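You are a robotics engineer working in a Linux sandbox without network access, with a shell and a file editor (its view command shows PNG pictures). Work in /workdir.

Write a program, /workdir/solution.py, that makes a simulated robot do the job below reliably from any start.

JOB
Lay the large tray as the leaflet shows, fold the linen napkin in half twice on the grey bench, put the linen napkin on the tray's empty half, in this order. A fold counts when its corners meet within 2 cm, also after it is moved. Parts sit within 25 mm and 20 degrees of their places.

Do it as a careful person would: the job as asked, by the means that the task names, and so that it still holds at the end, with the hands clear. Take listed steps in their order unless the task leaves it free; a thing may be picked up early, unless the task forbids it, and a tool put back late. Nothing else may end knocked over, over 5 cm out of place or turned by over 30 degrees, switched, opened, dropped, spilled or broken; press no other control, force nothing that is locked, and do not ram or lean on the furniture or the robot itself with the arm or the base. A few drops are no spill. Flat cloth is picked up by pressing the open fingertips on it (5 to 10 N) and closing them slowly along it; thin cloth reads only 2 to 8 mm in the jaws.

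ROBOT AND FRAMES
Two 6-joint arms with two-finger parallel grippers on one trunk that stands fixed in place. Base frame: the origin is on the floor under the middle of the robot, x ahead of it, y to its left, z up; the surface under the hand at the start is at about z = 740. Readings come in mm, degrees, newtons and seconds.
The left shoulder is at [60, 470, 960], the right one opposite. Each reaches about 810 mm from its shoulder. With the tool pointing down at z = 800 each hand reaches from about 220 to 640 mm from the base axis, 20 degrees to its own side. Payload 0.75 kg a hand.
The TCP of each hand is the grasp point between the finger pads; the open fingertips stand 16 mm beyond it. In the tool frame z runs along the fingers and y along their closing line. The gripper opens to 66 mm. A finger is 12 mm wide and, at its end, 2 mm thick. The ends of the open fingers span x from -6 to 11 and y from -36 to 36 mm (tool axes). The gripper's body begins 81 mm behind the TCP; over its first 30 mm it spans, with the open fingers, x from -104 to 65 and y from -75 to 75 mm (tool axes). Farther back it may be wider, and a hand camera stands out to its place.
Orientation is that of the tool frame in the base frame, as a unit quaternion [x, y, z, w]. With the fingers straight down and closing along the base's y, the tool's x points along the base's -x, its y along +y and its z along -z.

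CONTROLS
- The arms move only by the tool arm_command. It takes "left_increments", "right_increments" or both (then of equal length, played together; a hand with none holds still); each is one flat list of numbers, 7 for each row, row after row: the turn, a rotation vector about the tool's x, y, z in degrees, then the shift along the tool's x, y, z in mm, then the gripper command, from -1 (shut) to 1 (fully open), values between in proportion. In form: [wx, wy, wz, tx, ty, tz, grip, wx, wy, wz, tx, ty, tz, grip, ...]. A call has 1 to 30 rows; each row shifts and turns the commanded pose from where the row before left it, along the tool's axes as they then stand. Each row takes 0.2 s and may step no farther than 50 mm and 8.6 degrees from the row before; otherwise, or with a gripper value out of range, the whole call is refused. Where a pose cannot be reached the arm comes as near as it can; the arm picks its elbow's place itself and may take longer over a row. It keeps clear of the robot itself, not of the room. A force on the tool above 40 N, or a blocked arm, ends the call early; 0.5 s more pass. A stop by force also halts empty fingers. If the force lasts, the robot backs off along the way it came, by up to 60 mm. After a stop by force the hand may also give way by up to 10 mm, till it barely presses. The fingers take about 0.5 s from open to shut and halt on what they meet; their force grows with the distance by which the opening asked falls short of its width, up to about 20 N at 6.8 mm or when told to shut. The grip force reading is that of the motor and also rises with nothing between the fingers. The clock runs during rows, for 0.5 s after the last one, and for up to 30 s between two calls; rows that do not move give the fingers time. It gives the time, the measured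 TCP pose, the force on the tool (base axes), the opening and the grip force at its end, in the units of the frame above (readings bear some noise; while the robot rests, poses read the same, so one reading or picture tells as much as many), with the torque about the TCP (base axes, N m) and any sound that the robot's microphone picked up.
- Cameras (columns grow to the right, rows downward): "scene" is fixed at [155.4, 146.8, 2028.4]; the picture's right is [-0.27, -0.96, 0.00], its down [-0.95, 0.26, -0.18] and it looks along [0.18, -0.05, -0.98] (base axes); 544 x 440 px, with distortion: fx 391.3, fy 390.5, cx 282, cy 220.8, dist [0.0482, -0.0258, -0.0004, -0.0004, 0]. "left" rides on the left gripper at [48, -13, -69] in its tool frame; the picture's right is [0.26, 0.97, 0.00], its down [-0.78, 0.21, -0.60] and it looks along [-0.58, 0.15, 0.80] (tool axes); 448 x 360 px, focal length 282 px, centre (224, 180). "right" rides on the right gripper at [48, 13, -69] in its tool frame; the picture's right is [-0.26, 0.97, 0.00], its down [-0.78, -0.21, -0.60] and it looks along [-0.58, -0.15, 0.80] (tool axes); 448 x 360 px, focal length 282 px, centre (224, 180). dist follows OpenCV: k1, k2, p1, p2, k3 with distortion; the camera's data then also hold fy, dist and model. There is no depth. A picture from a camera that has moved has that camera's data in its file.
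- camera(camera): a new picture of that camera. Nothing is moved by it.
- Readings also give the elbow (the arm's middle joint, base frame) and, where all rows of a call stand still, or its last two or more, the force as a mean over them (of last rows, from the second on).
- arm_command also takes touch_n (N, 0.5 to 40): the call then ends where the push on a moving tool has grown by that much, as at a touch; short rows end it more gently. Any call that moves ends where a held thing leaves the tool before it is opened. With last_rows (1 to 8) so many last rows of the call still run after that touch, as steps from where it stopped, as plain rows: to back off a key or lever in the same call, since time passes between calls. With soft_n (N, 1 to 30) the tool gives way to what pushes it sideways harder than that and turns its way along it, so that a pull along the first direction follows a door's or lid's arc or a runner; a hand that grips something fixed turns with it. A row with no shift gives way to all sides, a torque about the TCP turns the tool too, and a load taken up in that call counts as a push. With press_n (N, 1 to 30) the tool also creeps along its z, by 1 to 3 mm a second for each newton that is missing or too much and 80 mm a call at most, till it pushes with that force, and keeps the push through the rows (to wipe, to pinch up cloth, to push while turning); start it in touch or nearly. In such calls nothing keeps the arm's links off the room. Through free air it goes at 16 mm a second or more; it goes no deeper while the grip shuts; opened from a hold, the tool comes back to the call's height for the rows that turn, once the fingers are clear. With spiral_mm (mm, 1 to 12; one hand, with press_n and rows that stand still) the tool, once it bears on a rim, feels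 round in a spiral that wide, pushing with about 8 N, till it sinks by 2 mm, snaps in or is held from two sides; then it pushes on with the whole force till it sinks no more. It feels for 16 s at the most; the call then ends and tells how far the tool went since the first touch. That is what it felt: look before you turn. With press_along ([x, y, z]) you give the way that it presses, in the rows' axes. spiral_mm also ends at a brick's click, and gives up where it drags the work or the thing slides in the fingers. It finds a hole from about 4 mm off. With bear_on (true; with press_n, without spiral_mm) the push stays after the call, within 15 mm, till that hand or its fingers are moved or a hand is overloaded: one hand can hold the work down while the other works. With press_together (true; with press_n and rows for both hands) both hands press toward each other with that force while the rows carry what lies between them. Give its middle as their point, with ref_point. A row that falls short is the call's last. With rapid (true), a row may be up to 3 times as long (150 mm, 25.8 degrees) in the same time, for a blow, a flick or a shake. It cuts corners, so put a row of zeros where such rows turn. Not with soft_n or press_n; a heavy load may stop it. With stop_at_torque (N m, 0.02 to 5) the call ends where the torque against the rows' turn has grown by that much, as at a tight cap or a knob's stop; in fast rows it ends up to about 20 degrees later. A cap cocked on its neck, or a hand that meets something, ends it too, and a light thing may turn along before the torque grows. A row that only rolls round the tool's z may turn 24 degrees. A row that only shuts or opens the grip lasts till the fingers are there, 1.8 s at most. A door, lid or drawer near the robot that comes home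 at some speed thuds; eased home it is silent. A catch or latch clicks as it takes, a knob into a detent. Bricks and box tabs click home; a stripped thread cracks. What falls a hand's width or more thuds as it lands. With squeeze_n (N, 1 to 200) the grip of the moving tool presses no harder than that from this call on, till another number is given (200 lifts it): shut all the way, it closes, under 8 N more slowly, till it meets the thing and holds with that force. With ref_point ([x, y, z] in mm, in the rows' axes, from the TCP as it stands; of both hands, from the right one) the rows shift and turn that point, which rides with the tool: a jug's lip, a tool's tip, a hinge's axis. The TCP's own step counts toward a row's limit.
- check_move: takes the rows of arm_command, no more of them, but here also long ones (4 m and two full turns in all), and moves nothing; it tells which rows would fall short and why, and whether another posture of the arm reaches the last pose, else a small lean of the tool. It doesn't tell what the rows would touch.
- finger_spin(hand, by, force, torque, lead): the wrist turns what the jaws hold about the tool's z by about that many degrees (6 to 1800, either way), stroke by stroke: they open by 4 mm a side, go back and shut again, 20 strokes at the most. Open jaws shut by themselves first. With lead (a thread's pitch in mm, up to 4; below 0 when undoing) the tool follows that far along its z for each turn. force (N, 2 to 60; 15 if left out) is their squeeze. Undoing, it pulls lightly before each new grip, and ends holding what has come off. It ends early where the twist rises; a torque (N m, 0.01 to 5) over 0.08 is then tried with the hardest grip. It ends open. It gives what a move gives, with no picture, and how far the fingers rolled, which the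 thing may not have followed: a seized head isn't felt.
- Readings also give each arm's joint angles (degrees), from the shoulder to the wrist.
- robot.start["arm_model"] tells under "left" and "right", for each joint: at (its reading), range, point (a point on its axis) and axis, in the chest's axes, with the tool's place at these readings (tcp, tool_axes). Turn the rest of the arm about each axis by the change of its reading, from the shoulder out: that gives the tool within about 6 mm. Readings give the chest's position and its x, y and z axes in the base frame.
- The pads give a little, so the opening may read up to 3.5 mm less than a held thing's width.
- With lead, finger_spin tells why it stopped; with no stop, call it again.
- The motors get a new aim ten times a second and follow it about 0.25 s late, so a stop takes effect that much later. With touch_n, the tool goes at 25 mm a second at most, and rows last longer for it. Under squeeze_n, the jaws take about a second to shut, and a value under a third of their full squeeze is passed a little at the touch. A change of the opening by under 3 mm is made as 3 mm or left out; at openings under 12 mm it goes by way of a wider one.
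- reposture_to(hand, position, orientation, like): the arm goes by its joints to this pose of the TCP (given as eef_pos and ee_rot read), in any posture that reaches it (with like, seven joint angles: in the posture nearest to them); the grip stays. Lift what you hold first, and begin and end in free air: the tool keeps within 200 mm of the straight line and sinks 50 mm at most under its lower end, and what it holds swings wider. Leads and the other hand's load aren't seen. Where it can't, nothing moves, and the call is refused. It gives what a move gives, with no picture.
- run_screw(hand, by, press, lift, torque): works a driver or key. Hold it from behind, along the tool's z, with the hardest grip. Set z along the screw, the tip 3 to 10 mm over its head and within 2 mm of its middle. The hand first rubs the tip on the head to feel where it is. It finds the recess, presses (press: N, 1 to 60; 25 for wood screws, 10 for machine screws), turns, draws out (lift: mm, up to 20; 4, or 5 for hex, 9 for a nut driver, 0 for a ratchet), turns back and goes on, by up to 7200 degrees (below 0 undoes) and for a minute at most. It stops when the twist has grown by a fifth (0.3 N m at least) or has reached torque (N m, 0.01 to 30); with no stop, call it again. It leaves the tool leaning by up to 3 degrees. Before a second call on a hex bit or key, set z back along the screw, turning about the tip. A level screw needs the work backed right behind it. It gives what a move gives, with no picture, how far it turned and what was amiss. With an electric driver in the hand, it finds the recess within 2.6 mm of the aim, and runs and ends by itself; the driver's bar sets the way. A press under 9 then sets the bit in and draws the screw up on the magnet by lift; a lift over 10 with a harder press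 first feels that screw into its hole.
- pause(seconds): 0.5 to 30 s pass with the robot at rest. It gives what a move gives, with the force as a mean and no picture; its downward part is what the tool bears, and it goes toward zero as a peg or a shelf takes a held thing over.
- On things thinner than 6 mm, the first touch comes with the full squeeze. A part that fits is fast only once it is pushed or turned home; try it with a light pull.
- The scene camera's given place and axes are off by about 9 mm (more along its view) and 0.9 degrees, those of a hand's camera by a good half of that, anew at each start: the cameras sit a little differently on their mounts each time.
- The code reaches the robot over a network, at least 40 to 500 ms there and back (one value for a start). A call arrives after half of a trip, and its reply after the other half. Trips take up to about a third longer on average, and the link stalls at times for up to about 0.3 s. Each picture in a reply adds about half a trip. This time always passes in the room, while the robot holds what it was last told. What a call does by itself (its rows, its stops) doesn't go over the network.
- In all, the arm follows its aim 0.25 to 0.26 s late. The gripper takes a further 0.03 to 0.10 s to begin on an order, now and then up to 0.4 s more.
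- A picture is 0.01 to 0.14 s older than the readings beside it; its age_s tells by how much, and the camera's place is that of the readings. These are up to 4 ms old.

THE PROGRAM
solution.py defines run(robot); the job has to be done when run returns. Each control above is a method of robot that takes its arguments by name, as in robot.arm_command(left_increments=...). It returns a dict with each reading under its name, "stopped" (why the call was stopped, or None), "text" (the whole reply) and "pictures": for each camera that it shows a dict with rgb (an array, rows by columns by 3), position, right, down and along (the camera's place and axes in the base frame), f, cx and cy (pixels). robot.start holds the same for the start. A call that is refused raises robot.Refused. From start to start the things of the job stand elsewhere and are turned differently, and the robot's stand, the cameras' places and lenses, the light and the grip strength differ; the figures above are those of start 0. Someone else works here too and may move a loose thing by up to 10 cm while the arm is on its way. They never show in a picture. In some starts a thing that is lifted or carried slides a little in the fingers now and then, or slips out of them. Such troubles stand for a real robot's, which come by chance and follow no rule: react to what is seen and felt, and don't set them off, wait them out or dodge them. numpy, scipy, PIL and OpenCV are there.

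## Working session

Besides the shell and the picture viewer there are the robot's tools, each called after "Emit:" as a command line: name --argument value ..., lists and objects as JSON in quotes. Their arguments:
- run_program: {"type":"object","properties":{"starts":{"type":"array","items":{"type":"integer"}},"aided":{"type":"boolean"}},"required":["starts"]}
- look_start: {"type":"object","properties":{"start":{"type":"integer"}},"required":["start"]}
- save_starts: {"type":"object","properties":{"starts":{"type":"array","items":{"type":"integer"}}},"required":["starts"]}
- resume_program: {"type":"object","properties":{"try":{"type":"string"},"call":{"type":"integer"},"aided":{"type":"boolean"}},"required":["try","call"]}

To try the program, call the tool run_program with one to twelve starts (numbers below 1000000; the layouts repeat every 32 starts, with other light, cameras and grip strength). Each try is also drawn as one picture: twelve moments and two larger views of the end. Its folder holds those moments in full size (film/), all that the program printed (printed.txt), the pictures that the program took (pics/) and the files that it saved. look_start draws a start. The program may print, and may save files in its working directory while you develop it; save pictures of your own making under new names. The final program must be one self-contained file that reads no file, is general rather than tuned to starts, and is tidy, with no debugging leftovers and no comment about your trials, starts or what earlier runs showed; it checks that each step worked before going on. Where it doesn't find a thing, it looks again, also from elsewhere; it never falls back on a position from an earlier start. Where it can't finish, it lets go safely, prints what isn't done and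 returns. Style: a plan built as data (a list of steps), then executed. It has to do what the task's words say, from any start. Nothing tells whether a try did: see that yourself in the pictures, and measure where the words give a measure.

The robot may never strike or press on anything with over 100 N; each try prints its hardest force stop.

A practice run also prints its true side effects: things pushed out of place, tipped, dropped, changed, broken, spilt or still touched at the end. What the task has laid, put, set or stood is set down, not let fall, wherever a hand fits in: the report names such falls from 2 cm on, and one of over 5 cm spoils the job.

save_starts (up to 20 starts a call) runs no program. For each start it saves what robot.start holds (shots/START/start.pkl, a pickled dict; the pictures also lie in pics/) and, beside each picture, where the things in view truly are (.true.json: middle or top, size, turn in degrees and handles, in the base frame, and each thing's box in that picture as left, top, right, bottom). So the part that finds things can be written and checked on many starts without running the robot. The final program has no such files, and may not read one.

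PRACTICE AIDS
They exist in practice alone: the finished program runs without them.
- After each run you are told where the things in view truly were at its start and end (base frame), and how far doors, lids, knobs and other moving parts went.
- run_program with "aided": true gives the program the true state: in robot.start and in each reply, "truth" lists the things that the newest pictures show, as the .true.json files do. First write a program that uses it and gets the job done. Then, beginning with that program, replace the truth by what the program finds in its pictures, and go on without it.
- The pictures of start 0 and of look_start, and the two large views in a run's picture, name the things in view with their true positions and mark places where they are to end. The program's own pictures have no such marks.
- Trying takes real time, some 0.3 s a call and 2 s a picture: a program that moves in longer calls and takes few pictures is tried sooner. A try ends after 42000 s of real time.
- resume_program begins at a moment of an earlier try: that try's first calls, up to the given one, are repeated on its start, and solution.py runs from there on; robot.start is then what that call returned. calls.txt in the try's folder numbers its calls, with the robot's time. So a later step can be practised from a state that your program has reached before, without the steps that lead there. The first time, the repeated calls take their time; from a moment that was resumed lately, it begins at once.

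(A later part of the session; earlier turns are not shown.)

```bash
cd /workdir && cat src/f_cloth.py
```

```text
def tip_pose(point, axes):
    """The tool pose that puts the fingertips' lowest corners on cloth lying at the point."""
    corner = np.clip(axes[..., 2, :1] * -60, -6, 6)
    return point - axes[..., 0] * corner - axes[..., 2] * (TIP + 1.5), axes


def tip_of(pose):
    return pose[0] - tip_pose(np.zeros(3), pose[1])[0]


def leaning(direction, degrees):
    """The turn that moves a hand's body toward the direction."""
    return spin(np.cross(Z, direction), degrees)


def press(rig, poses, force):
    """Presses the fingertips on at the poses, tilted just as these say."""
    for push in (1.0, force):
        for arm in poses:
            arm.push = push
        rig.follow({arm: [pose] for arm, pose in poses.items()}, step=3, touching=True)
    for _ in range(3):
        tilts = {arm: np.degrees(axes[2, 1] - arm.pose[1][2, 1]) for arm, (_, axes) in poses.items()}
        note("tilts", np.array(list(tilts.values())).round(2).tolist())  # dev
        if max(map(abs, tilts.values())) < 0.25:
            break
        rows = {}
        for arm, tilt in tilts.items():
            position, axes = arm.aim
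            turned = leaning(unit(at_height(axes[:, 1], 0)), -tilt - 0.1 * np.sign(tilt) if abs(tilt) > 0.15 else 0) @ axes
            rows[arm] = [(position + (axes - turned)[:, 2] * TIP, turned, arm.grip)] * 2
        rig.send(rows)


def close_slowly(rig, poses, opening, drift):
    """Shuts the pressed fingers; the hands drift by this vector for each millimetre that they close."""
    widths, rows = (opening, *np.arange(opening - 4, 12, -4), 0, 0, 0), {}
    for arm, (position, axes) in poses.items():
        pressed, first, *aims = arm.aims_along([(position + drift * (opening - width), axes) for width in widths])
        rows[arm] = [(pressed[0] + aim[0] - first[0], pressed[1] @ first[1].T @ aim[1], width / 33 - 1) for aim, width in zip(aims, widths[1:])]
    return rig.send(rows)


def hold_above(rig, poses, height, step):
    for arm in poses:
        arm.push = 0.0
    return rig.follow({arm: [(p + Z * height, axes)] for arm, (p, axes) in poses.items()}, step=step)


def descend(rig, poses, opening):
    for arm in poses:
        arm.grip = opening / 33 - 1
    for height, step in ((30, 20), (12, 8), (5, 5)):
        hold_above(rig, poses, height, step)
    note("above", *[(tip_of(arm.pose) - tip_of(pose)) for arm, pose in poses.items()])  # dev


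def pinch(rig, poses, opening, force, drift):
    """Presses the open fingertips on the cloth and closes them slowly along it; tells whether all hands hold it."""
    descend(rig, poses, opening)
    for _ in range(3):
        press(rig, poses, force)
        before = {arm: arm.pose for arm in poses}  # dev
        if not close_slowly(rig, poses, opening, drift):
            break
        closed = opening - min(arm.width for arm in poses)
        poses, opening = {arm: (p + drift * closed, axes) for arm, (p, axes) in poses.items()}, opening - closed
        for arm in poses:
            arm.grip = opening / 33 - 1
    note_pinch(rig, poses, before)  # dev
    for arm in poses:
        arm.push = 0.0
    return all(0.7 < arm.width < 10 for arm in poses)


def release(rig, poses):
    """Puts pinched cloth back where it was taken up, and lets go of it."""
    hold_above(rig, poses, 5, 12)
    rig.jaws(poses, 16)
    hold_above(rig, poses, 50, 10)


def hover(table, poses):
    """Takes the hands to where their cameras look down on their poses on the napkin."""
    rig, napkin = table.rig, table.napkin
    table.park(*[arm for arm in rig.arms if arm not in poses])
    for arm in sorted(poses, key=lambda arm: gap(arm.pose[0], napkin.centre)):
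        position, axes = poses[arm]
        backward = unit(at_height(axes[:, 0], 0))
        shifts = np.linspace(1, 0, 8)[:, None] * np.clip(100 - (position - napkin.centre) @ backward, 0, 70)
        spots, arm.grip = position + Z * 130 + backward * shifts, 1.0
        rig.travel({arm: (spots[np.minimum(arm.slack(spots, axes), 2).argmax()], axes)}, table.blocks(), rest=3)


def take_aim(table, poses, sure):
    """The poses on the napkin, corrected by what each hand sees from above them; None if the napkin has moved."""
    hover(table, poses)
    corrected = {}
    for arm, (position, axes) in poses.items():
        TAG[0] = "hover napkin"  # dev
        tip = tip_of((position, axes))
        seen = table.napkin.as_seen(table.rig.look(arm), tip)
        if seen is None and not sure:
            return None
        corrected[arm] = position if seen is None else position + seen - tip, axes
    return corrected


class Fold:
    """A fold that both hands make: they pinch up its line near both ends, let the halves hang and lay them down."""

    force, drift = 11, np.zeros(3)

    def __init__(self, half, inset, opening, biases, low, taut, lays):
        """The lays are the ranges of x, y and heading at which the line may end, and of how far it trails till there."""
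        self.half = self.widest = half
        self.inset, self.opening, self.biases, self.low, self.taut = inset, opening, biases, low, taut
        self.lays = np.transpose(combos(*lays))
        self.ridge = opening / 2
        self.drop = NAPKIN_SIDE / 2 - self.ridge - 5

    @property
    def pitches(self):
        """The pitches toward each other at which the hands do not meet."""
        pitches = np.arange(-8.0, 49, 4)
        return pitches[hull(*tip_pose(np.zeros(3), tool(0, pitches)))[..., 0].max(-1) < self.half - 6]

    def pose(self, arm, middle, angle, pitch, lean=0.0, half=None):
        """A hand's pose at its end of the line, which runs from the right hand toward angle."""
        axes = spin(polar(angle), lean) @ tool(angle + 90 + 90 * arm.side, pitch)
        return tip_pose(middle + polar(angle) * (half or self.half) * arm.side, axes)

    def eases(self, arm, middles, angles, leans, blocks):
        """The ease of each line (first axis) with each pitch (second) and lean (third)."""
        pose = self.pose(arm, middles[:, None, None], angles[:, None, None], self.pitches[:, None], leans)
        return ease(arm, *pose, blocks, self.opening / 2)

    def prospect(self, rig, middles, creases, blocks):
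        """How easily both hands would pinch napkins with these middles whose creases lie toward these headings."""
        return np.min([self.eases(arm, middles, creases + 180, vec(0), blocks).max((1, 2)) for arm in rig.arms], axis=0)

    def plan(self, table, following):
        """Sets the line, chooses where to lay the fold down with an eye on the following step, and each hand's tilts."""
        rig, corners, blocks = table.rig, table.napkin.corners, table.blocks()
        self.angle = heading(corners[0] - corners[1] + corners[3] - corners[2]) + 90
        left, right = (table.napkin.waist - corners[:2].mean(0)) @ polar(self.angle)
        self.half = np.clip((left - right) / 2 - self.inset, 28, self.widest)
        self.middle = at_height(corners[:2].mean(0), BENCH_Z) + polar(self.angle) * (left - self.inset - self.half)
        ends, aheads, runs = at_height(self.lays[:, :3], BENCH_Z), polar(self.lays[:, 2]), self.lays[:, 3:]
        area = np.stack([ends + aheads * forward + np.cross(Z, aheads) * side * (self.half + 16)
                         for forward in np.linspace(15 - runs, self.ridge + 10, 5) for side in np.linspace(-1, 1, 7)], 1)
        inside = np.minimum(area[..., 0] - table.front, PLATFORM.beside(area) - 50)
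        free = np.min([inside, *[block.beside(area) for block in blocks]], axis=(0, 2)) > 8
        if not free.any():
            raise Trouble("there is no room to lay the napkin down")
        ends, aheads, runs = ends[free], aheads[free], runs[free]
        angles, tops = wrap(heading(aheads), 180) + 90, ends - aheads * runs + Z * (self.drop + 14)
        leans = np.arange(-30.0, 31, 10)
        signed = leans * np.sign(aheads[:, :1])
        worst = np.minimum(following.prospect(rig, ends - aheads * (NAPKIN_SIDE / 4 - self.ridge), heading(aheads), blocks), ENOUGH)
        score, choices, index = runs[:, 0] / 12, {}, np.arange(len(ends))
        for arm in rig.arms:
            high = self.eases(arm, tops, angles, signed[:, None], blocks) + 4
            low = np.minimum(*(self.eases(arm, ends + aheads * k + Z * 5, angles, signed[:, None], blocks) for k in (0, self.ridge + 10))) + 4
            first = self.eases(arm, self.middle[None], vec(self.angle), vec(0), blocks)
            each = np.minimum(np.minimum(first, high.max(-1, keepdims=True)), np.minimum(low, ENOUGH))
            liking = np.minimum(leans, 21) / 10 - np.abs(self.pitches[:, None] - 14) / 30
            pitch, lean = np.unravel_index((each + liking).reshape(len(ends), -1).argmax(1), liking.shape)
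            start = (np.minimum(high[index, pitch], ENOUGH) + leans / 10).argmax(1)
            choices[arm] = np.c_[self.pitches[pitch], signed[index, start], signed[index, lean]]
            worst, score = np.minimum(worst, each[index, pitch, lean]), score + liking[pitch, lean] + leans[start] / 15
        best = np.argmax(worst + 3 * np.minimum(worst, 4) + score)
        note("plan fold", self.middle, self.angle, "to", ends[best], angles[best], *[choices[arm][best] for arm in rig.arms], "ease", worst[best], "run", runs[best, 0], "half", self.half)  # dev
        if worst[best] < 0:
            raise Trouble("the hands cannot fold the napkin from where it lies")
        self.top, self.end, self.end_angle, self.ahead = tops[best], ends[best], angles[best], aheads[best]
        self.hands = {arm: choices[arm][best] for arm in rig.arms}
        upper_half = spin(Z, self.angle - self.end_angle) @ -self.ahead
        return {arm: self.pose(arm, self.middle + upper_half * bias, self.angle, self.hands[arm][0]) for arm, bias in zip(rig.arms, self.biases)}

    def run_through(self, rig, napkin):
        """With the line pinched, lifts it till the halves hang, trails them down on the bench and lets go."""
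        tips = [tip_of(arm.pose) for arm in rig.arms]
        middle, half = at_height(np.mean(tips, axis=0), BENCH_Z), gap(*tips) / 2 + self.taut
        angle, up = self.angle + wrap(heading(tips[0] - tips[1]) - self.angle), at_height(middle, self.top[2])
        top, end, ahead, last = self.top, self.end, self.ahead, self.end_angle

        def go(keys, half=half, **options):
            """The stage of a key (middle, angle, stage) runs from 0 at the pinch over 1 at the top to 2 at the end."""
            return rig.follow({arm: [self.pose(arm, middle, angle, pitch, np.interp(stage, (0, 1, 2), (0, high, low)), half)
                                     for middle, angle, stage in keys] for arm, (pitch, high, low) in self.hands.items()}, **options)
        lift = [(up + (top - up) * t, angle + (last - angle) * t, t) for t in np.linspace(0, 1, 7)]
        for keys, step in (([(middle + Z * 25, angle, 0)], 10), (lift, 18)):
            stopped = go(keys, step=step, swing=5, rest=2)
            if FAKE(napkin): return False  # dev
            note("REL up", *[a.width for a in rig.arms], stopped)  # dev
            if stopped or min(arm.width for arm in rig.arms) < 0.7:
                return False
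        snap(rig, "hang", "right")  # dev
        glide = gap(top, end) - self.drop + 30
        down = [(top + ahead * min(glide - 5, 90) - Z * 32, last, 1.2), (top + ahead * glide - Z * 35, last, 1.3),
                (top + ahead * (glide + 37) - Z * 66, last, 1.6), (end - ahead * 8 + Z * (self.low + 5), last, 2),
                (end + Z * self.low, last, 2)]
        if go(down, step=14):
            go(down[-2:], step=14)
        note("REL laid", *[a.width for a in rig.arms], rig.reply["stopped"]); snap(rig, "laid", "right"); cloth(rig, "laid")  # dev
        rig.jaws(rig.arms, 14)
        go([(end + ahead * (self.ridge + 10) + Z * z, last, 2) for z in (self.low, 40)], step=10, rest=0)
        go([(end + ahead * (self.ridge + 10) + Z * 100, last, 2)], max(half, 100), step=20, rest=0)
        napkin.folds += 1
        napkin.centre, napkin.yaw = end - ahead * (NAPKIN_SIDE / 4 - self.ridge), heading(ahead) + 90 * (2 - napkin.folds)
        return True

    def undo(self, table, poses):
        """Lets go of the line, presses on one half near its outer edge and pulls that outward till the cloth lies flat."""
        rig, leans, options = table.rig, np.arange(-40.0, 41, 10), []
        release(rig, poses)
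        for outward in polar(self.angle + vec(-90, 90)):
            ends = self.middle + outward * vec(self.drop - 22, self.drop + self.opening)[:, None]
            merits = {arm: self.eases(arm, ends, np.full(2, self.angle), leans, table.blocks()).min(0) for arm in rig.arms}
            options.append((min(merit.max() for merit in merits.values()), ends, merits))
        easiest, ends, merits = max(options, key=lambda option: option[0])
        if easiest < 0:
            raise Trouble("the hands cannot pull the napkin flat again")
        pulls = {}
        for arm, merit in merits.items():
            liking = np.minimum(merit, ENOUGH) - np.abs(leans) / 10 - np.abs(self.pitches[:, None] - 14) / 30
            pitch, lean = np.unravel_index(liking.argmax(), liking.shape)
            pulls[arm] = [self.pose(arm, end, self.angle, self.pitches[pitch], leans[lean], self.half - 2) for end in ends]
            note("plan pull", arm.name, ends[0], ends[1], self.pitches[pitch], leans[lean], easiest)  # dev
        starts, stops = ({arm: pull[k] for arm, pull in pulls.items()} for k in (0, 1))
        hold_above(rig, starts, 50, 25)
        descend(rig, starts, 0)
        press(rig, starts, 7)
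        snap(rig, "pull", "right"); cloth(rig, "pull")  # dev
        rig.follow({arm: [pose] for arm, pose in stops.items()}, step=7, touching=True)
        snap(rig, "pulled", "right"); cloth(rig, "pulled")  # dev
        hold_above(rig, stops, 40, 10)
        rig.follow({arm: [(p + Z * 90 + polar(self.angle) * arm.side * 40, axes)] for arm, (p, axes) in stops.items()}, step=20)


class Drag:
    """One hand draws the folded napkin along by its closed corner, so that the layers stay together.

    One fingertip pins all layers down while the other one ploughs the crease up against it."""

    opening, force, depth, aside = 44, 5, 34, 22

    @staticmethod
    def poses(points, yaws, sides, pitches, leans):
        return tip_pose(points, leaning(polar(yaws), leans) @ tool(yaws + sides, pitches))

    def prospect(self, rig, middles, creases, blocks):
        """How easily a hand would take napkins with these middles whose second creases lie toward these headings."""
        grips = middles + spin(Z, creases) @ vec(50, self.aside - 62, 0)
        sides, pitches = combos((-90, 90), range(-8, 41, 8))
        return np.max([ease(arm, *self.poses(grips[:, None], creases[:, None], sides, pitches, 4), blocks, 30).max(1)
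                       for arm in rig.arms], axis=0)

    @staticmethod
    def track(napkin, grip, goal, arrival):
        """Points for the fingertips that leave the napkin's middle at the goal, and its heading at each of them."""
        lead, first = gap(grip, napkin.centre), heading(grip - napkin.centre)
        t = np.linspace(0, 1, 49)[:, None]
        goal = goal + polar(arrival + 95) * 7
        end, span = goal + polar(arrival) * lead, gap(goal, napkin.centre)
        for _ in range(3):
            marks = grip, grip + polar(first) * span * 0.15, end - polar(arrival) * span * 0.6, end
            points = sum(mark * share for mark, share in zip(marks, ((1 - t) ** 3, 3 * t * (1 - t) ** 2, 3 * t * t * (1 - t), t ** 3)))
            middles = [napkin.centre]
            for point in points[1:]:
                middles.append(point + polar(heading(middles[-1] - point)) * lead)
            end = end + at_height(goal - middles[-1], 0)
        turns = np.unwrap(heading(points - middles), period=360) - first
        left = np.cumsum(gap(points[1:], points[:-1])[::-1])[::-1]
        points[:, 2] = np.minimum(grip[2] + (left[0] - np.r_[left, 0]) * 0.8, goal[2] + np.minimum(6 + np.r_[left, 0] * 0.6, 32))
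        return points[::4], napkin.yaw + turns[::4]

    def plan(self, table, goal):
        napkin, corners, blocks = table.napkin, table.napkin.corners, table.blocks()
        outward = polar(napkin.yaw)
        grip = corners[3] + unit(corners[0] - corners[3]) * self.aside - outward * self.depth
        grip[2] = table.level(napkin, napkin.centre) + 2
        sides, first, last, lean = combos((-90, 90), range(-32, 41, 8), range(-32, 41, 8), (10, 20, 30))
        options = []
        for askew in (0, -15, 15, -30, 30):
            points, yaws = self.track(napkin, grip, goal, table.tray.yaw - 55 + askew)
            t = np.linspace(0, 1, len(points))[:, None]
            pitches, leans = first + (last - first) * t, np.interp(t, (0, 0.2), (2.5, 10)) + (lean - 10) * t
            poses = self.poses(points[:, None], yaws[:, None], sides, pitches, leans)
            start = poses[0][0] + outward * self.opening / 2, poses[1][0]
            for arm in table.rig.arms:
                smooth = np.abs(np.diff(arm.joints(*poses), axis=0)).max((0, 2)) < 90
                eases = np.where(smooth, np.minimum(ease(arm, *poses, blocks, 30).min(0), ease(arm, *start, blocks)), -99)
                merits = np.minimum(eases, 6) - np.abs(pitches - 8).mean(0) / 30 - np.abs(last - first) / 25 + lean / 15 - abs(askew) / 5
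                best = merits.argmax()
                options.append((merits[best], eases[best], arm, list(zip(poses[0][:, best], poses[1][:, best])), yaws[-1]))
                if arm.side < 0 and not askew: note("option", askew, arm.name, eases[best], sides[best], first[best], last[best], lean[best], yaws[-1])  # dev
        _, easiest, self.arm, self.path, self.yaw = max(options, key=lambda option: option[0])
        note("option taken", self.arm.name, easiest, self.yaw)  # dev
        if easiest < 0:
            raise Trouble("no hand can draw the napkin onto the tray")
        self.goal, self.drift = goal, -outward * 0.55
        return {self.arm: (self.path[0][0] + outward * self.opening / 2, self.path[0][1])}

    def run_through(self, rig, napkin):
        arm, (position, axes) = self.arm, self.path[-1]
        stopped = rig.follow({arm: self.path[1:]}, step=16)
        note("REL drawn", arm.width, stopped); snap(rig, "drawn", arm.name); cloth(rig, "drawn")  # dev
        held = arm.width > 0.7 and not stopped
        position, axes = (position, axes) if held else arm.pose
        rig.jaws([arm], 14)
        rig.follow({arm: [(position + polar(self.yaw) * 24 + Z * z, axes) for z in (2, 80)]}, step=10)
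        napkin.centre, napkin.yaw = (self.goal, self.yaw) if held else (position - polar(napkin.yaw - 55) * 50, napkin.yaw)
        return held

    def undo(self, table, poses):
        if self.arm.grip < -0.9:
            release(table.rig, poses)


def corner_hold(table, point, across):
    """The hand and its pose that put the fingertips on both sides of the point, closing along the heading across."""
    yaws, pitches = combos((across - 90, across + 90), range(-24, 41, 4))
    poses = tip_pose(point, tool(yaws, pitches))
    merits = np.array([np.minimum(ease(arm, *poses, table.blocks(), 40), ENOUGH) for arm in table.rig.arms])
    hand, best = np.unravel_index((merits - np.abs(pitches - 8) / 8).argmax(), merits.shape)
    note("plan corner", hand, yaws[best], pitches[best], merits[hand, best])  # dev
    if merits[hand, best] < 0:
        raise Trouble("no hand reaches the napkin's open corner")
    return table.rig.arms[hand], (poses[0][best], poses[1][best])


def slide_together(rig, arm, axes, tips, inward):
    """Presses one fingertip on each of two tips of cloth, a little way inward, and slides them toward each other."""
    spread = gap(*tips)
    askew = np.clip(wrap(heading(tips[1] - tips[0]) - heading(axes[:, 1]), 180), -25, 25)
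    pose = tip_pose(tips.mean(0) + inward * VARIANT["depth"], spin(Z, askew) @ axes)
    descend(rig, {arm: pose}, spread + 9)
    press(rig, {arm: pose}, VARIANT["force"])
    snap(rig, "slide", arm.name); before = {arm: arm.pose}  # dev
    rig.jaws([arm], *np.linspace(spread + 9, 13, int(spread / 4))[1:])
    note_pinch(rig, {arm: pose}, before); snap(rig, "slid", arm.name)  # dev
    hold_above(rig, {arm: pose}, 40, 8)
```

```bash
cd /workdir && cat src/g_plan.py src/f_zdev.py
```

```text
def take_napkin(table, action, aim):
    """Pinches the napkin where the action's plan says, looking again and trying again where that is needed."""
    rig, napkin, doubted = table.rig, table.napkin, None
    for _ in range(6):
        poses = take_aim(table, action.plan(table, aim), doubted is not None and gap(doubted, napkin.centre) < 4)
        doubted = None if poses else napkin.centre
        if poses:
            held = pinch(rig, poses, action.opening, action.force, action.drift)
            snap(rig, "pinch", *[arm.name for arm in poses]); cloth(rig, "pinch")  # dev
            if held and action.run_through(rig, napkin):
                return table.locate(napkin)
            action.undo(table, poses)
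        table.locate(napkin)
    raise Trouble("the napkin cannot be picked up")


def fold(table, action, following):
    table.locate(table.napkin)
    take_napkin(table, action, following)


def even_out(table):
    """Looks closely whether the four corners meet, and slides them together for as long as they do not."""
    rig, napkin, spread = table.rig, table.napkin, np.inf
    for attempt in range(5):
        inward = polar(napkin.yaw - 45)
        arm, pose = corner_hold(table, napkin.corners[1] + inward * 12, napkin.yaw + 45)
        hover(table, {arm: pose})
        TAG[0] = "tips"  # dev
        tips = napkin.tips(rig.look(arm))
        note("RESULT tips", None if tips is None else gap(*tips), "true", true_spread(rig))  # dev
        if tips is None:
            table.locate(napkin)
            continue
        spread = gap(*tips)
        if spread < VARIANT["limit"] + attempt or attempt == 4:
            break
        slide_together(rig, arm, pose[1], tips, inward)
    if spread > 22:
        print("The napkin's corners are not seen to meet.")


def put_napkin(table, action, right, back):
    table.locate(table.tray)
    table.locate(table.napkin)
    goal = table.tray.spot(right, back)
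    take_napkin(table, action, goal)
    note("RESULT carry", table.napkin.centre - goal, table.napkin.yaw)  # dev
    if gap(table.napkin.centre, goal) > 50:
        raise Trouble("the napkin lies off the middle of the tray's empty half")


def saucer_place(table):
    return table.tray.spot(88, 39), 0


def cup_place(table):
    """The cup stands in the saucer's well with its handle toward the robot."""
    return table.saucer.centre + Z * 4, table.tray.yaw + 180


def sachet_place(table):
    """The sachet goes a little farther forward where the saucer would leave no room for a finger."""
    spot, backward = table.tray.spot(86, -79), polar(table.tray.yaw)
    return spot - backward * np.clip(117 - (table.saucer.centre - spot) @ backward, 0, 10), table.tray.yaw + 90


def make_plan(table):
    """The job as a list of steps: what each does in words, its function and what that is given."""
    saucer, cup, sachet = (table.saucer, saucer_place), (table.cup, cup_place), (table.sachet, sachet_place)
    first = Fold(half=124, inset=16, opening=48, biases=(2, 1.5), low=7, taut=1,
                 lays=(range(360, 461, 20), range(-120, 161, 20), range(-115, -64, 10), (145, 165, 185)))
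    second = Fold(half=48, inset=14, opening=54, biases=VARIANT["biases"], low=13, taut=2,
                  lays=(range(380, 531, 15), range(-60, 161, 20), (-15, 0, 15), (178, 205, 230)))
    drag = Drag()
    return [
        ("calibrate the arms and the cameras", calibrate),
        ("find the things on the bench", survey),
        ("set the saucer on the tray", lay, saucer),
        ("set the cup on the saucer", lay, saucer, cup),
        ("lay the sugar sachet in front of the saucer", lay, saucer, cup, sachet),
        ("fold the napkin in half", fold, first, second),
        ("fold the napkin in half again", fold, second, drag),
        ("make the napkin's corners meet", even_out),
        ("put the napkin on the tray's empty half", put_napkin, drag, -83, 0),
        ("make the napkin's corners meet on the tray", even_out),
    ]


def let_go_safely(table):
    """Sets down whatever a hand still holds and takes both hands clear."""
    rig = table.rig
    for arm in rig.arms:
        arm.push = 0.0
        position, axes = arm.pose
        if arm.grip < -0.9 and arm.width > 0.7:
            lower(rig, arm, (at_height(position, BENCH_Z + 25), axes), 8)
            rig.jaws([arm], arm.width + 12, squeeze_n=200)
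        if position[2] < BENCH_Z + 120:
            rig.move(arm, at_height(arm.pose[0], BENCH_Z + 140), step=15)
    table.park(*rig.arms)


@dev  # dev
def run(robot):
    table = Table(Rig(robot))
    begin(table)  # dev
    plan = make_plan(table)
    for index, (name, step, *details) in enumerate(plan):
        try:
            step(table, *details)
            done(table, name)  # dev
        except (Trouble, robot.Refused) as reason:
            print(f"Could not {name}: {reason}.")
            print("Not done:", "; ".join(entry[0] for entry in plan[index:]) + ".")
            note("TROUBLE", name, reason)  # dev
            break
    let_go_safely(table)
    snap(table.rig, "final", "scene")  # dev


import pickle, traceback
np.set_printoptions(precision=1, suppress=True, linewidth=220)
LOG = []; NOTES = []; TAG = ['']; VARIANT = dict(biases=(2.2, 1.3), depth=11.5, force=7, limit=14); A = np.array
def note(*a):
    NOTES.append(' '.join(str(round(float(x), 2)) if isinstance(x, (float, np.floating)) else str(x).replace('np.float64', '') for x in a))
def thing(truth, name):
    return next((t for t in truth or [] if t['name'] == name), None)
def _picture(self, name):
    r = self.robot.camera(camera=name); pic = r['pictures'][name]; self.truth = r.get('truth')
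    LOG.append(dict(tag=TAG[0], cam=name, pic=pic, truth=self.truth, t=r.get('time_s'), scene_error=self.scene_error.copy(), arms={a.name: copy.deepcopy(a.__dict__) for a in self.arms}))
    note('pic', len(LOG) - 1, name, TAG[0], r.get('time_s'))
    return View(pic)
Rig.picture = _picture
def snap(rig, tag, *cams):
    TAG[0] = tag
    for c in cams: rig.picture(c)
    TAG[0] = ''
def show(rig, tag, *arms):
    for a in arms:
        note(f"{tag} {a.name[0]} t={rig.reply['time_s']} pos {a.pose[0]} lag {a.aim[0] - a.reading[0]} {turn_of(a.aim[1] @ a.reading[1].T)} F {a.force} w {a.width} g {rig.reply[a.name + '_finger_force']} stop {rig.reply['stopped']}")
def dev(main):
    def run(robot):
        try: main(robot)
        except Exception: NOTES.append(traceback.format_exc()); print('CRASH', traceback.format_exc()[-300:])
        pickle.dump(LOG, open('log.pkl', 'wb')); pickle.dump(CALLS, open('calls.pkl', 'wb')); open('notes.txt', 'w').write('\n'.join(NOTES) + '\n')
    return run
def cloth(rig, tag=''):
    t = thing(rig.truth, 'linen napkin')
    if t:
        c = np.array(t['own_corners']); note('  napkin', tag, c.astype(int).tolist(), t['top_z'], t['lies_open'], np.array(t['corners'])[:, :2].astype(int).tolist()); return c
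NAMES = {'tray': 'large wooden tray', 'saucer': 'green saucer', 'cup': 'green cup', 'napkin': 'linen napkin'}
def true_place(truth, name):
    t = thing(truth, NAMES.get(name, name))
    if not t: return None
    c, yaw = A(t['centre']), t.get('yaw', 0.); standing = name == 'sugar sachet' and 80 < t['tilt'] < 100
    if name == 'cup': c = c - polar(yaw) * 16.5
    elif name not in ('saucer', 'napkin'): yaw += 90
    return at_height(c, 740 if standing or name == 'napkin' else t['foot_top_z'][0]), yaw, standing
def report(table, th):
    p = true_place(table.rig.truth, th.name)
    if p: note('ERR', th.name, th.centre - p[0], round(wrap(th.yaw - p[1], th.symmetry)) if th.name not in ('saucer', 'napkin') else '')
    if th.name == 'napkin': cloth(table.rig, 'seen')
def note_pinch(rig, poses, before):
    for arm, pose in poses.items():
        across = pose[1][:, 1] * np.sign(pose[1][:, 1] @ (pose[0] - arm.shoulder))
        note("REL pinch", arm.name[0], "level", *[round(np.degrees(p[1][:, 1] @ across * p[1][2, 1]), 1) for p in (before[arm], arm.pose)], "shift", *[round((tip_of(p) - tip_of(pose)) @ across, 1) for p in (before[arm], arm.pose)], "z", round(tip_of(before[arm])[2] - 740, 1), "F", round(arm.force[2]), "w", arm.width, rig.reply["stopped"])
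def begin(table):
    k = int(abs(table.rig.robot.start['pictures']['scene']['position'][0] * 10)); vary(k); note('VARIANT', VARIANT)
def vary(k): pass
def FAKE(napkin): return False
def done(table, name):
    extra = ''
    if 'napkin' in name and 'calib' not in name:
        t = thing(table.rig.truth, 'linen napkin')
        if t:
            c = A(t['own_corners']); d = np.linalg.norm(c[:, None] - c, axis=2)
            extra = np.sort(d, 1)[:, 1].round().tolist() if table.napkin.folds == 1 else round(d.max())
    note('RESULT', name, table.rig.reply['time_s'], extra)
CALLS = []
_send = Rig.send
def _logged(self, rows, **options):
    before = {a.name: a.aim for a in self.arms}; out = _send(self, rows, **options)
    CALLS.append(dict(tag=TAG[0], options=options, reply={k: v for k, v in self.reply.items() if k not in ('pictures', 'text', 'truth')}, arms={a.name: copy.deepcopy(a.__dict__) for a in self.arms}, moved=[a.name for a in rows]))
    if out and 'touch_n' not in options: note('STOP', self.reply['time_s'], out, [(a.name, a.pose[0].round().tolist(), a.force.round().tolist()) for a in rows])
    return out
Rig.send = _logged
def true_spread(rig):
    t = thing(getattr(rig, 'truth', None), 'linen napkin')
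    return t and round(pdist(A(t['own_corners'])).max())
```

```bash
cd /workdir && cat src/a_base.py
```

```text
import copy

import cv2
import numpy as np
from scipy import ndimage
from scipy.optimize import least_squares
from scipy.spatial.distance import pdist
from scipy.spatial.transform import Rotation

X, Y, Z = np.eye(3)
BENCH_Z = 740.0
NAPKIN_SIDE = 280.0
TIP = 16.0
FRICTION = np.array([0.15, 0.9, 0.42, 0.15, 0.2, 0.12])
STIFFNESS = np.array([2.5, 3.4, 4.8, 2.0, 3.0, 2.0])
ENOUGH = 9.0


class Trouble(Exception):
    """A step cannot go on as planned."""


def vec(*values):
    return np.array(values, float)


def unit(v):
    return v / np.linalg.norm(v, axis=-1, keepdims=True)


def spin(axis, degrees):
    """Rotation matrices about a unit axis; both may be arrays."""
    cross = np.cross(np.eye(3), axis[..., None, :])
    angle = np.radians(degrees)[..., None, None]
    return np.eye(3) + np.sin(angle) * cross + (1 - np.cos(angle)) * (cross @ cross)


def turn(rotation_vector):
    return Rotation.from_rotvec(np.radians(rotation_vector)).as_matrix()


def turn_of(matrix):
    return np.degrees(Rotation.from_matrix(matrix).as_rotvec())


def heading(v):
    return np.degrees(np.arctan2(v[..., 1], v[..., 0]))


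def polar(degrees):
    a = np.radians(degrees)
    return np.stack([np.cos(a), np.sin(a), np.zeros_like(a)], -1)


def wrap(degrees, period=360.0):
    return (degrees + period / 2) % period - period / 2


def at_height(point, z):
    return point * (X + Y) + Z * z


def gap(a, b):
    """Distance as seen from above."""
    return np.linalg.norm((a - b)[..., :2], axis=-1)


def tool(yaw, pitch=0.0, roll=0.0):
    """Fingers down, swung by pitch toward the heading yaw, then rolled about themselves."""
    return spin(Z, yaw) @ spin(Y, 180 - pitch) @ spin(Z, roll)


def combos(*ranges):
    """Every combination of the values, as one flat array for each range."""
    return [v.ravel() for v in np.meshgrid(*[np.array(r, float) for r in ranges], indexing="ij")]


def row_count(start, end, step, swing):
    shift, angle = np.linalg.norm(end[0] - start[0]), np.linalg.norm(turn_of(start[1].T @ end[1]))
    return int(np.ceil(max(shift / step, angle / swing, 1)))


def between(start, end, count):
    """Evenly spaced poses after the start, up to the end."""
    whole = turn_of(start[1].T @ end[1])
    return [(start[0] + (end[0] - start[0]) * t, start[1] @ turn(whole * t)) for t in np.arange(1, count + 1) / count]


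class View:
    """A picture together with its camera's lens and place."""

    def __init__(self, picture):
        self.rgb = np.asarray(picture["rgb"], np.float32)
        self.origin = np.array(picture["position"], float)
        u, _, vt = np.linalg.svd(np.column_stack([picture["right"], picture["down"], picture["along"]]))
        self.axes = u @ vt
        self.lens = np.array([[picture["f"], 0, picture["cx"] - 0.5],
                              [0, picture.get("fy", picture["f"]), picture["cy"] - 0.5], [0, 0, 1.0]])
        self.distortion = np.array(picture.get("dist", np.zeros(5)), float)
        self.colours = colours(self.rgb)

    def placed(self, origin, axes):
        view = copy.copy(self)
        view.origin, view.axes = origin, axes
        return view

    def shifted(self, change):
        return self.placed(self.origin + change[:3], turn(change[3:6]) @ self.axes)

    def project(self, points):
        q = (points - self.origin) @ self.axes
        depth = np.maximum(q[..., 2], 1.0)
        x, y = q[..., 0] / depth, q[..., 1] / depth
        k1, k2, p1, p2, k3 = self.distortion
        r = np.minimum(x * x + y * y, 1.5)
        scale = 1 + r * (k1 + r * (k2 + r * k3))
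        u = x * scale + 2 * p1 * x * y + p2 * (r + 2 * x * x)
        v = y * scale + 2 * p2 * x * y + p1 * (r + 2 * y * y)
        return np.stack([u, v], -1) * self.lens.diagonal()[:2] + self.lens[:2, 2]

    def rays(self, pixels):
        pixels = np.asarray(pixels, float)
        flat = cv2.undistortPoints(pixels.reshape(-1, 1, 2), self.lens, self.distortion).reshape(pixels.shape)
        return np.concatenate([flat, np.ones(pixels.shape[:-1] + (1,))], -1) @ self.axes.T

    def onto(self, pixels, z):
        rays = self.rays(pixels)
        return self.origin + rays * ((z - self.origin[2]) / rays[..., 2:])


def sample(image, pixels):
    """The image's values at the pixels; NaN outside of it."""
    flat = np.clip(pixels, -9999, 9999).astype(np.float32).reshape(-1, 1, 2)
    values = [cv2.remap(image.astype(np.float32), part, None, cv2.INTER_LINEAR, borderValue=(np.nan,) * 3)
              for part in np.array_split(flat, len(flat) // 30000 + 1)]
    return np.concatenate(values).reshape(pixels.shape[:-1] + image.shape[2:])


class Block:
    """An upright box with rounded corners that the hands keep away from."""

    def __init__(self, centre, yaw, size, top, radius=0.0, hollow=False):
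        self.centre, self.axes, self.top, self.radius = centre, spin(Z, yaw), top, radius
        self.half, self.hollow = np.array(size) / 2 - radius, hollow

    def beside(self, points):
        """Distance as seen from above; below 0 inside."""
        dx, dy = points[..., 0] - self.centre[0], points[..., 1] - self.centre[1]
        u, v = (np.abs(dx * self.axes[0, k] + dy * self.axes[1, k]) - self.half[k] for k in (0, 1))
        return np.sqrt(np.maximum(u, 0) ** 2 + np.maximum(v, 0) ** 2) + np.minimum(np.maximum(u, v), 0) - self.radius

    def distance(self, points):
        return np.maximum(self.beside(points), points[..., 2] - self.top)


PLATFORM = Block(vec(-115, 0, 0), 0, (600, 1300), 842)


def hull(position, axes, opening=66.0):
    """Points on the outside of a hand: both fingers first, then the body, the camera and the wrist."""
    fingers = [(x * (1 + back / 50), side * (opening / 2 + 3 + min(back / 2, 40)), TIP - back)
               for back in (0, 20, 45, 70) for x in (-6, 11) for side in (-1, 1)]
    rail = [(x, y, z) for x in (-30, 30) for y in (-75, -40, 0, 40, 75) for z in (-81, -115)]
    cameras = [(x, y, z) for x, front in ((65, -62), (-65, -81), (-104, -81)) for y in (-30, 0, 30) for z in (front, -140)]
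    wrist = [(x, y, -200) for x in (-45, 45) for y in (-45, 45)]
    return position[..., None, :] + np.array(fingers + rail + cameras + wrist) @ np.swapaxes(axes, -1, -2)


def clearance(position, axes, blocks, opening=66.0):
    """How near a hand at these poses comes to the blocks; the fingers may reach the bench and into hollow blocks."""
    points = hull(position, axes, opening)
    middle, lowest = points.mean(-2), points[..., 2].min(-1)
    gaps = np.array(points[..., 16:, 2].min(-1) - BENCH_Z)
    for block in (PLATFORM, *blocks):
        near = (block.beside(middle) < 200) & (lowest < block.top + 40)
        gaps[near] = np.minimum(gaps[near], block.distance(points[near][:, 16 * block.hollow:]).min(-1))
    return gaps


def ease(arm, position, axes, blocks, opening=66.0):
    """How comfortably poses are reached, in degrees of slack or halves of millimetres of spare room."""
    return np.minimum(arm.slack(position, axes), clearance(position, axes, blocks, opening) / 2)


class Arm:
    """One arm: its kinematics, its calibration, what it was told and what it reads."""

    def __init__(self, name, start):
        self.name = name
        self.side = 1.0 if name == "left" else -1.0
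        model = start["arm_model"][name]
        points = np.array(model["point"])
        self.shoulder = points[1] + start["chest position"]
        upper = points[3] - points[1]
        self.upper = np.linalg.norm(upper)
        self.forearm = np.linalg.norm(points[5] - points[3])
        self.hand = np.linalg.norm(model["tcp"] - points[5])
        self.bend = np.degrees(np.arctan2(upper @ np.cross(model["axis"][1], Z), upper[2])) - model["at"][1]
        self.limits = np.delete(model["range"], 2, axis=0)
        self.errors, self.lean, self.push = np.zeros(12), np.zeros(6), 0.0
        self.read(start)
        self.aim, self.grip = self.reading, 1.0
        camera = View(start["pictures"][name])
        self.mount = self.reading[1].T @ (camera.origin - self.reading[0]), self.reading[1].T @ camera.axes

    def read(self, reply):
        name = self.name
        self.reading = np.array(reply[name + "_eef_pos"], float), Rotation.from_quat(reply[name + "_ee_rot"]).as_matrix()
        self.angles = np.delete(reply[name + "_joint angles"], 2)
        self.width, self.grip_force = reply[name + "_width"], reply[name + "_finger_force"]
        self.force = np.array(reply.get(name + "_mean force", reply[name + "_contact_force"]))

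    def pose_at(self, q):
        """The tool's position and axes at these joint angles."""
        q = np.moveaxis(q, -1, 0)
        swing = spin(Z, -self.side * q[0])
        upper, forearm = swing @ spin(Y, q[1] + self.bend), swing @ spin(Y, q[1] + q[2])
        axes = forearm @ spin(Z, -self.side * q[3]) @ spin(Y, q[4]) @ spin(Z, -self.side * q[5])
        return self.shoulder + upper[..., 2] * self.upper + forearm[..., 2] * self.forearm + axes[..., 2] * self.hand, axes

    def joints(self, position, axes):
        """Joint angles for tool poses; too far away, those of the arm stretched out toward them."""
        wrist = position - self.hand * axes[..., 2] - self.shoulder
        span, swing = np.linalg.norm(wrist, axis=-1), heading(wrist)
        lean = np.degrees(np.arccos(wrist[..., 2] / span))

        def corner(near, far):
            return np.degrees(np.arccos(np.clip((near ** 2 + span ** 2 - far ** 2) / (2 * near * span), -1, 1)))
        up, fore = lean - corner(self.upper, self.forearm), lean + corner(self.forearm, self.upper)
        m = np.swapaxes(spin(Z, swing) @ spin(Y, fore), -1, -2) @ axes
        pitch = np.degrees(np.arccos(np.clip(m[..., 2, 2], -1, 1)))
        roll = heading(m[..., 2, :] * vec(-1, 1, 0))
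        return np.stack([-self.side * swing, up - self.bend, fore - up + self.bend,
                         -self.side * heading(m[..., 2]), pitch, -self.side * roll], -1)

    def slack(self, position, axes):
        """Degrees left to the nearest joint limit or singular posture at these poses; below 0 out of reach."""
        q = self.joints(position, axes) - self.errors[:6]
        singular = np.stack([(q[..., 2] - self.bend - 12) / 2, q[..., 4] - 8, 120 - abs(q[..., 3])], -1)
        return np.concatenate([q - self.limits[:, 0], self.limits[:, 1] - q, singular], -1).min(-1)

    def corrected(self, pose, q, offsets):
        """The pose to which the joint offsets move a pose that is read at the angles q."""
        p0, axes0 = self.pose_at(q)
        p1, axes1 = self.pose_at(q + offsets)
        return pose[0] + p1 - p0, axes1 @ axes0.T @ pose[1]

    @property
    def pose(self):
        """Where the tool really is."""
        return self.corrected(self.reading, self.angles, self.errors[:6])

    def aim_for(self, q):
        """The aim that brings the joints to rest at the readings q, against their friction, pushing down as set."""
        levers = (self.pose_at(q)[0] - self.pose_at(q + np.eye(6))[0])[:, 2] / np.radians(1000)
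        return self.pose_at(q + self.lean * FRICTION + self.push * levers / STIFFNESS)

    def aims_along(self, poses):
        """The present aim, then those that take the tool through the poses."""
        aims, before = [self.aim], self.joints(*self.reading)
        for pose in poses:
            q = self.joints(*pose) - self.errors[:6]
            self.lean = np.clip(self.lean + wrap(q - before) / 0.15, -1, 1)
            aims.append(self.aim_for(q))
            before = q
        return aims

    def settle(self):
        """Reckons the present aim from where the arm has come to rest."""
        self.aim = self.aim_for(self.joints(*self.reading))

    def mounted(self, view, errors):
        """The view of the hand's camera in the tool frame."""
        return view.placed(self.mount[0] + errors[6:9], turn(errors[9:12]) @ self.mount[1])

    def calibrated(self, view, q, errors):
        """The view of the hand's camera, put where it really was."""
        axes = view.axes @ self.mount[1].T
        position, axes = self.corrected((view.origin - axes @ self.mount[0], axes), q, errors[:6])
        view = self.mounted(view, errors)
        return view.placed(position + axes @ view.origin, axes @ view.axes)


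class Rig:
    """Both arms and the cameras, driven in calibrated base coordinates."""

    def __init__(self, robot):
        self.robot = robot
        self.left, self.right = Arm("left", robot.start), Arm("right", robot.start)
        self.arms = self.left, self.right
        self.scene_error = np.zeros(6)
        self.reply = robot.start  # dev

    def other(self, arm):
        return self.left if arm is self.right else self.right

    def send(self, rows, **options):
        """Plays rows of (position, axes, grip) as the arms' aims; returns why it stopped, if it did."""
        for first in range(0, len(next(iter(rows.values()))), 30):
            increments = {}
            for arm, poses in rows.items():
                numbers = []
                for position, axes, grip in poses[first:first + 30]:
                    numbers += [*turn_of(arm.aim[1].T @ axes), *(arm.aim[1].T @ (position - arm.aim[0])), grip]
                    arm.aim, arm.grip = (position, axes), grip
                increments[arm.name + "_increments"] = [round(float(n), 5) for n in numbers]
            reply = self.robot.arm_command(**increments, **options)
            self.reply = reply  # dev
            for arm in self.arms:
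                arm.read(reply)
            if reply["stopped"]:
                for arm in rows:
                    arm.aim = arm.reading
                return reply["stopped"]
        return None

    def follow(self, paths, step=30.0, swing=6.0, rest=1, touching=False, **options):
        """Moves the arms together through their lists of (position, axes), at most step mm and swing degrees a row."""
        poses = {arm: [arm.pose] for arm in paths}
        for k in range(len(next(iter(paths.values())))):
            legs = {arm: (poses[arm][-1], path[k]) for arm, path in paths.items()}
            count = max(row_count(*leg, step, swing) for leg in legs.values())
            for arm, leg in legs.items():
                poses[arm] += between(*leg, count)
        aims = {arm: arm.aims_along(poses[arm][1:]) for arm in paths}
        rows = {arm: [] for arm in paths}
        for k in range(1, len(next(iter(aims.values())))):
            count = max(row_count(aims[arm][k - 1], aims[arm][k], 48, 8.3) for arm in paths)
            for arm in paths:
                rows[arm] += [(*pose, arm.grip) for pose in between(aims[arm][k - 1], aims[arm][k], count)]
        stopped = self.send({arm: rows[arm] + rows[arm][-1:] * rest for arm in paths}, **options)
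        if rest and not touching:
            for arm in paths:
                arm.settle()
        return stopped

    def move(self, arm, position, axes=None, **options):
        return self.follow({arm: [(position, arm.pose[1] if axes is None else axes)]}, **options)

    def travel(self, goals, blocks=(), rest=1):
        """Swings the hands through free air to these poses, arching over what is in the way."""
        t = np.linspace(0, 1, 13)[1:, None]
        arches = np.sqrt(4 * t * (1 - t)) * vec(0, -1, 0, 0, 0, 0) * vec(0, 6, 12, 20, 30)[:, None, None]
        paths = {}
        for arm, goal in goals.items():
            start, end = arm.joints(*arm.pose), arm.joints(*goal)
            positions, axes = arm.pose_at(start + (end - start) * t + arches)
            room = np.minimum(clearance(positions, axes, blocks), positions[..., 2] - BENCH_Z - TIP)[:, :-1].min(1)
            best = np.argmax(np.minimum(room, 35) - np.arange(len(room)))
            paths[arm] = list(zip(positions[best], axes[best]))
        return self.follow(paths, step=45.0, swing=8.0, rest=rest)

    def jaws(self, arms, *widths, rest=2, **options):
        """Takes the fingers through these openings in mm, one a row."""
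        grips = [np.clip(width / 33.0 - 1, -1, 1) for width in (*widths, *widths[-1:] * rest)]
        return self.send({arm: [(*arm.aim, grip) for grip in grips] for arm in arms}, **options)

    def picture(self, name):
        return View(self.robot.camera(camera=name)["pictures"][name])

    def look(self, arm=None):
        """A new calibrated view from a hand's camera, or from the scene camera."""
        if arm is None:
            return self.picture("scene").shifted(self.scene_error)
        return arm.calibrated(self.picture(arm.name), arm.angles, arm.errors)
```

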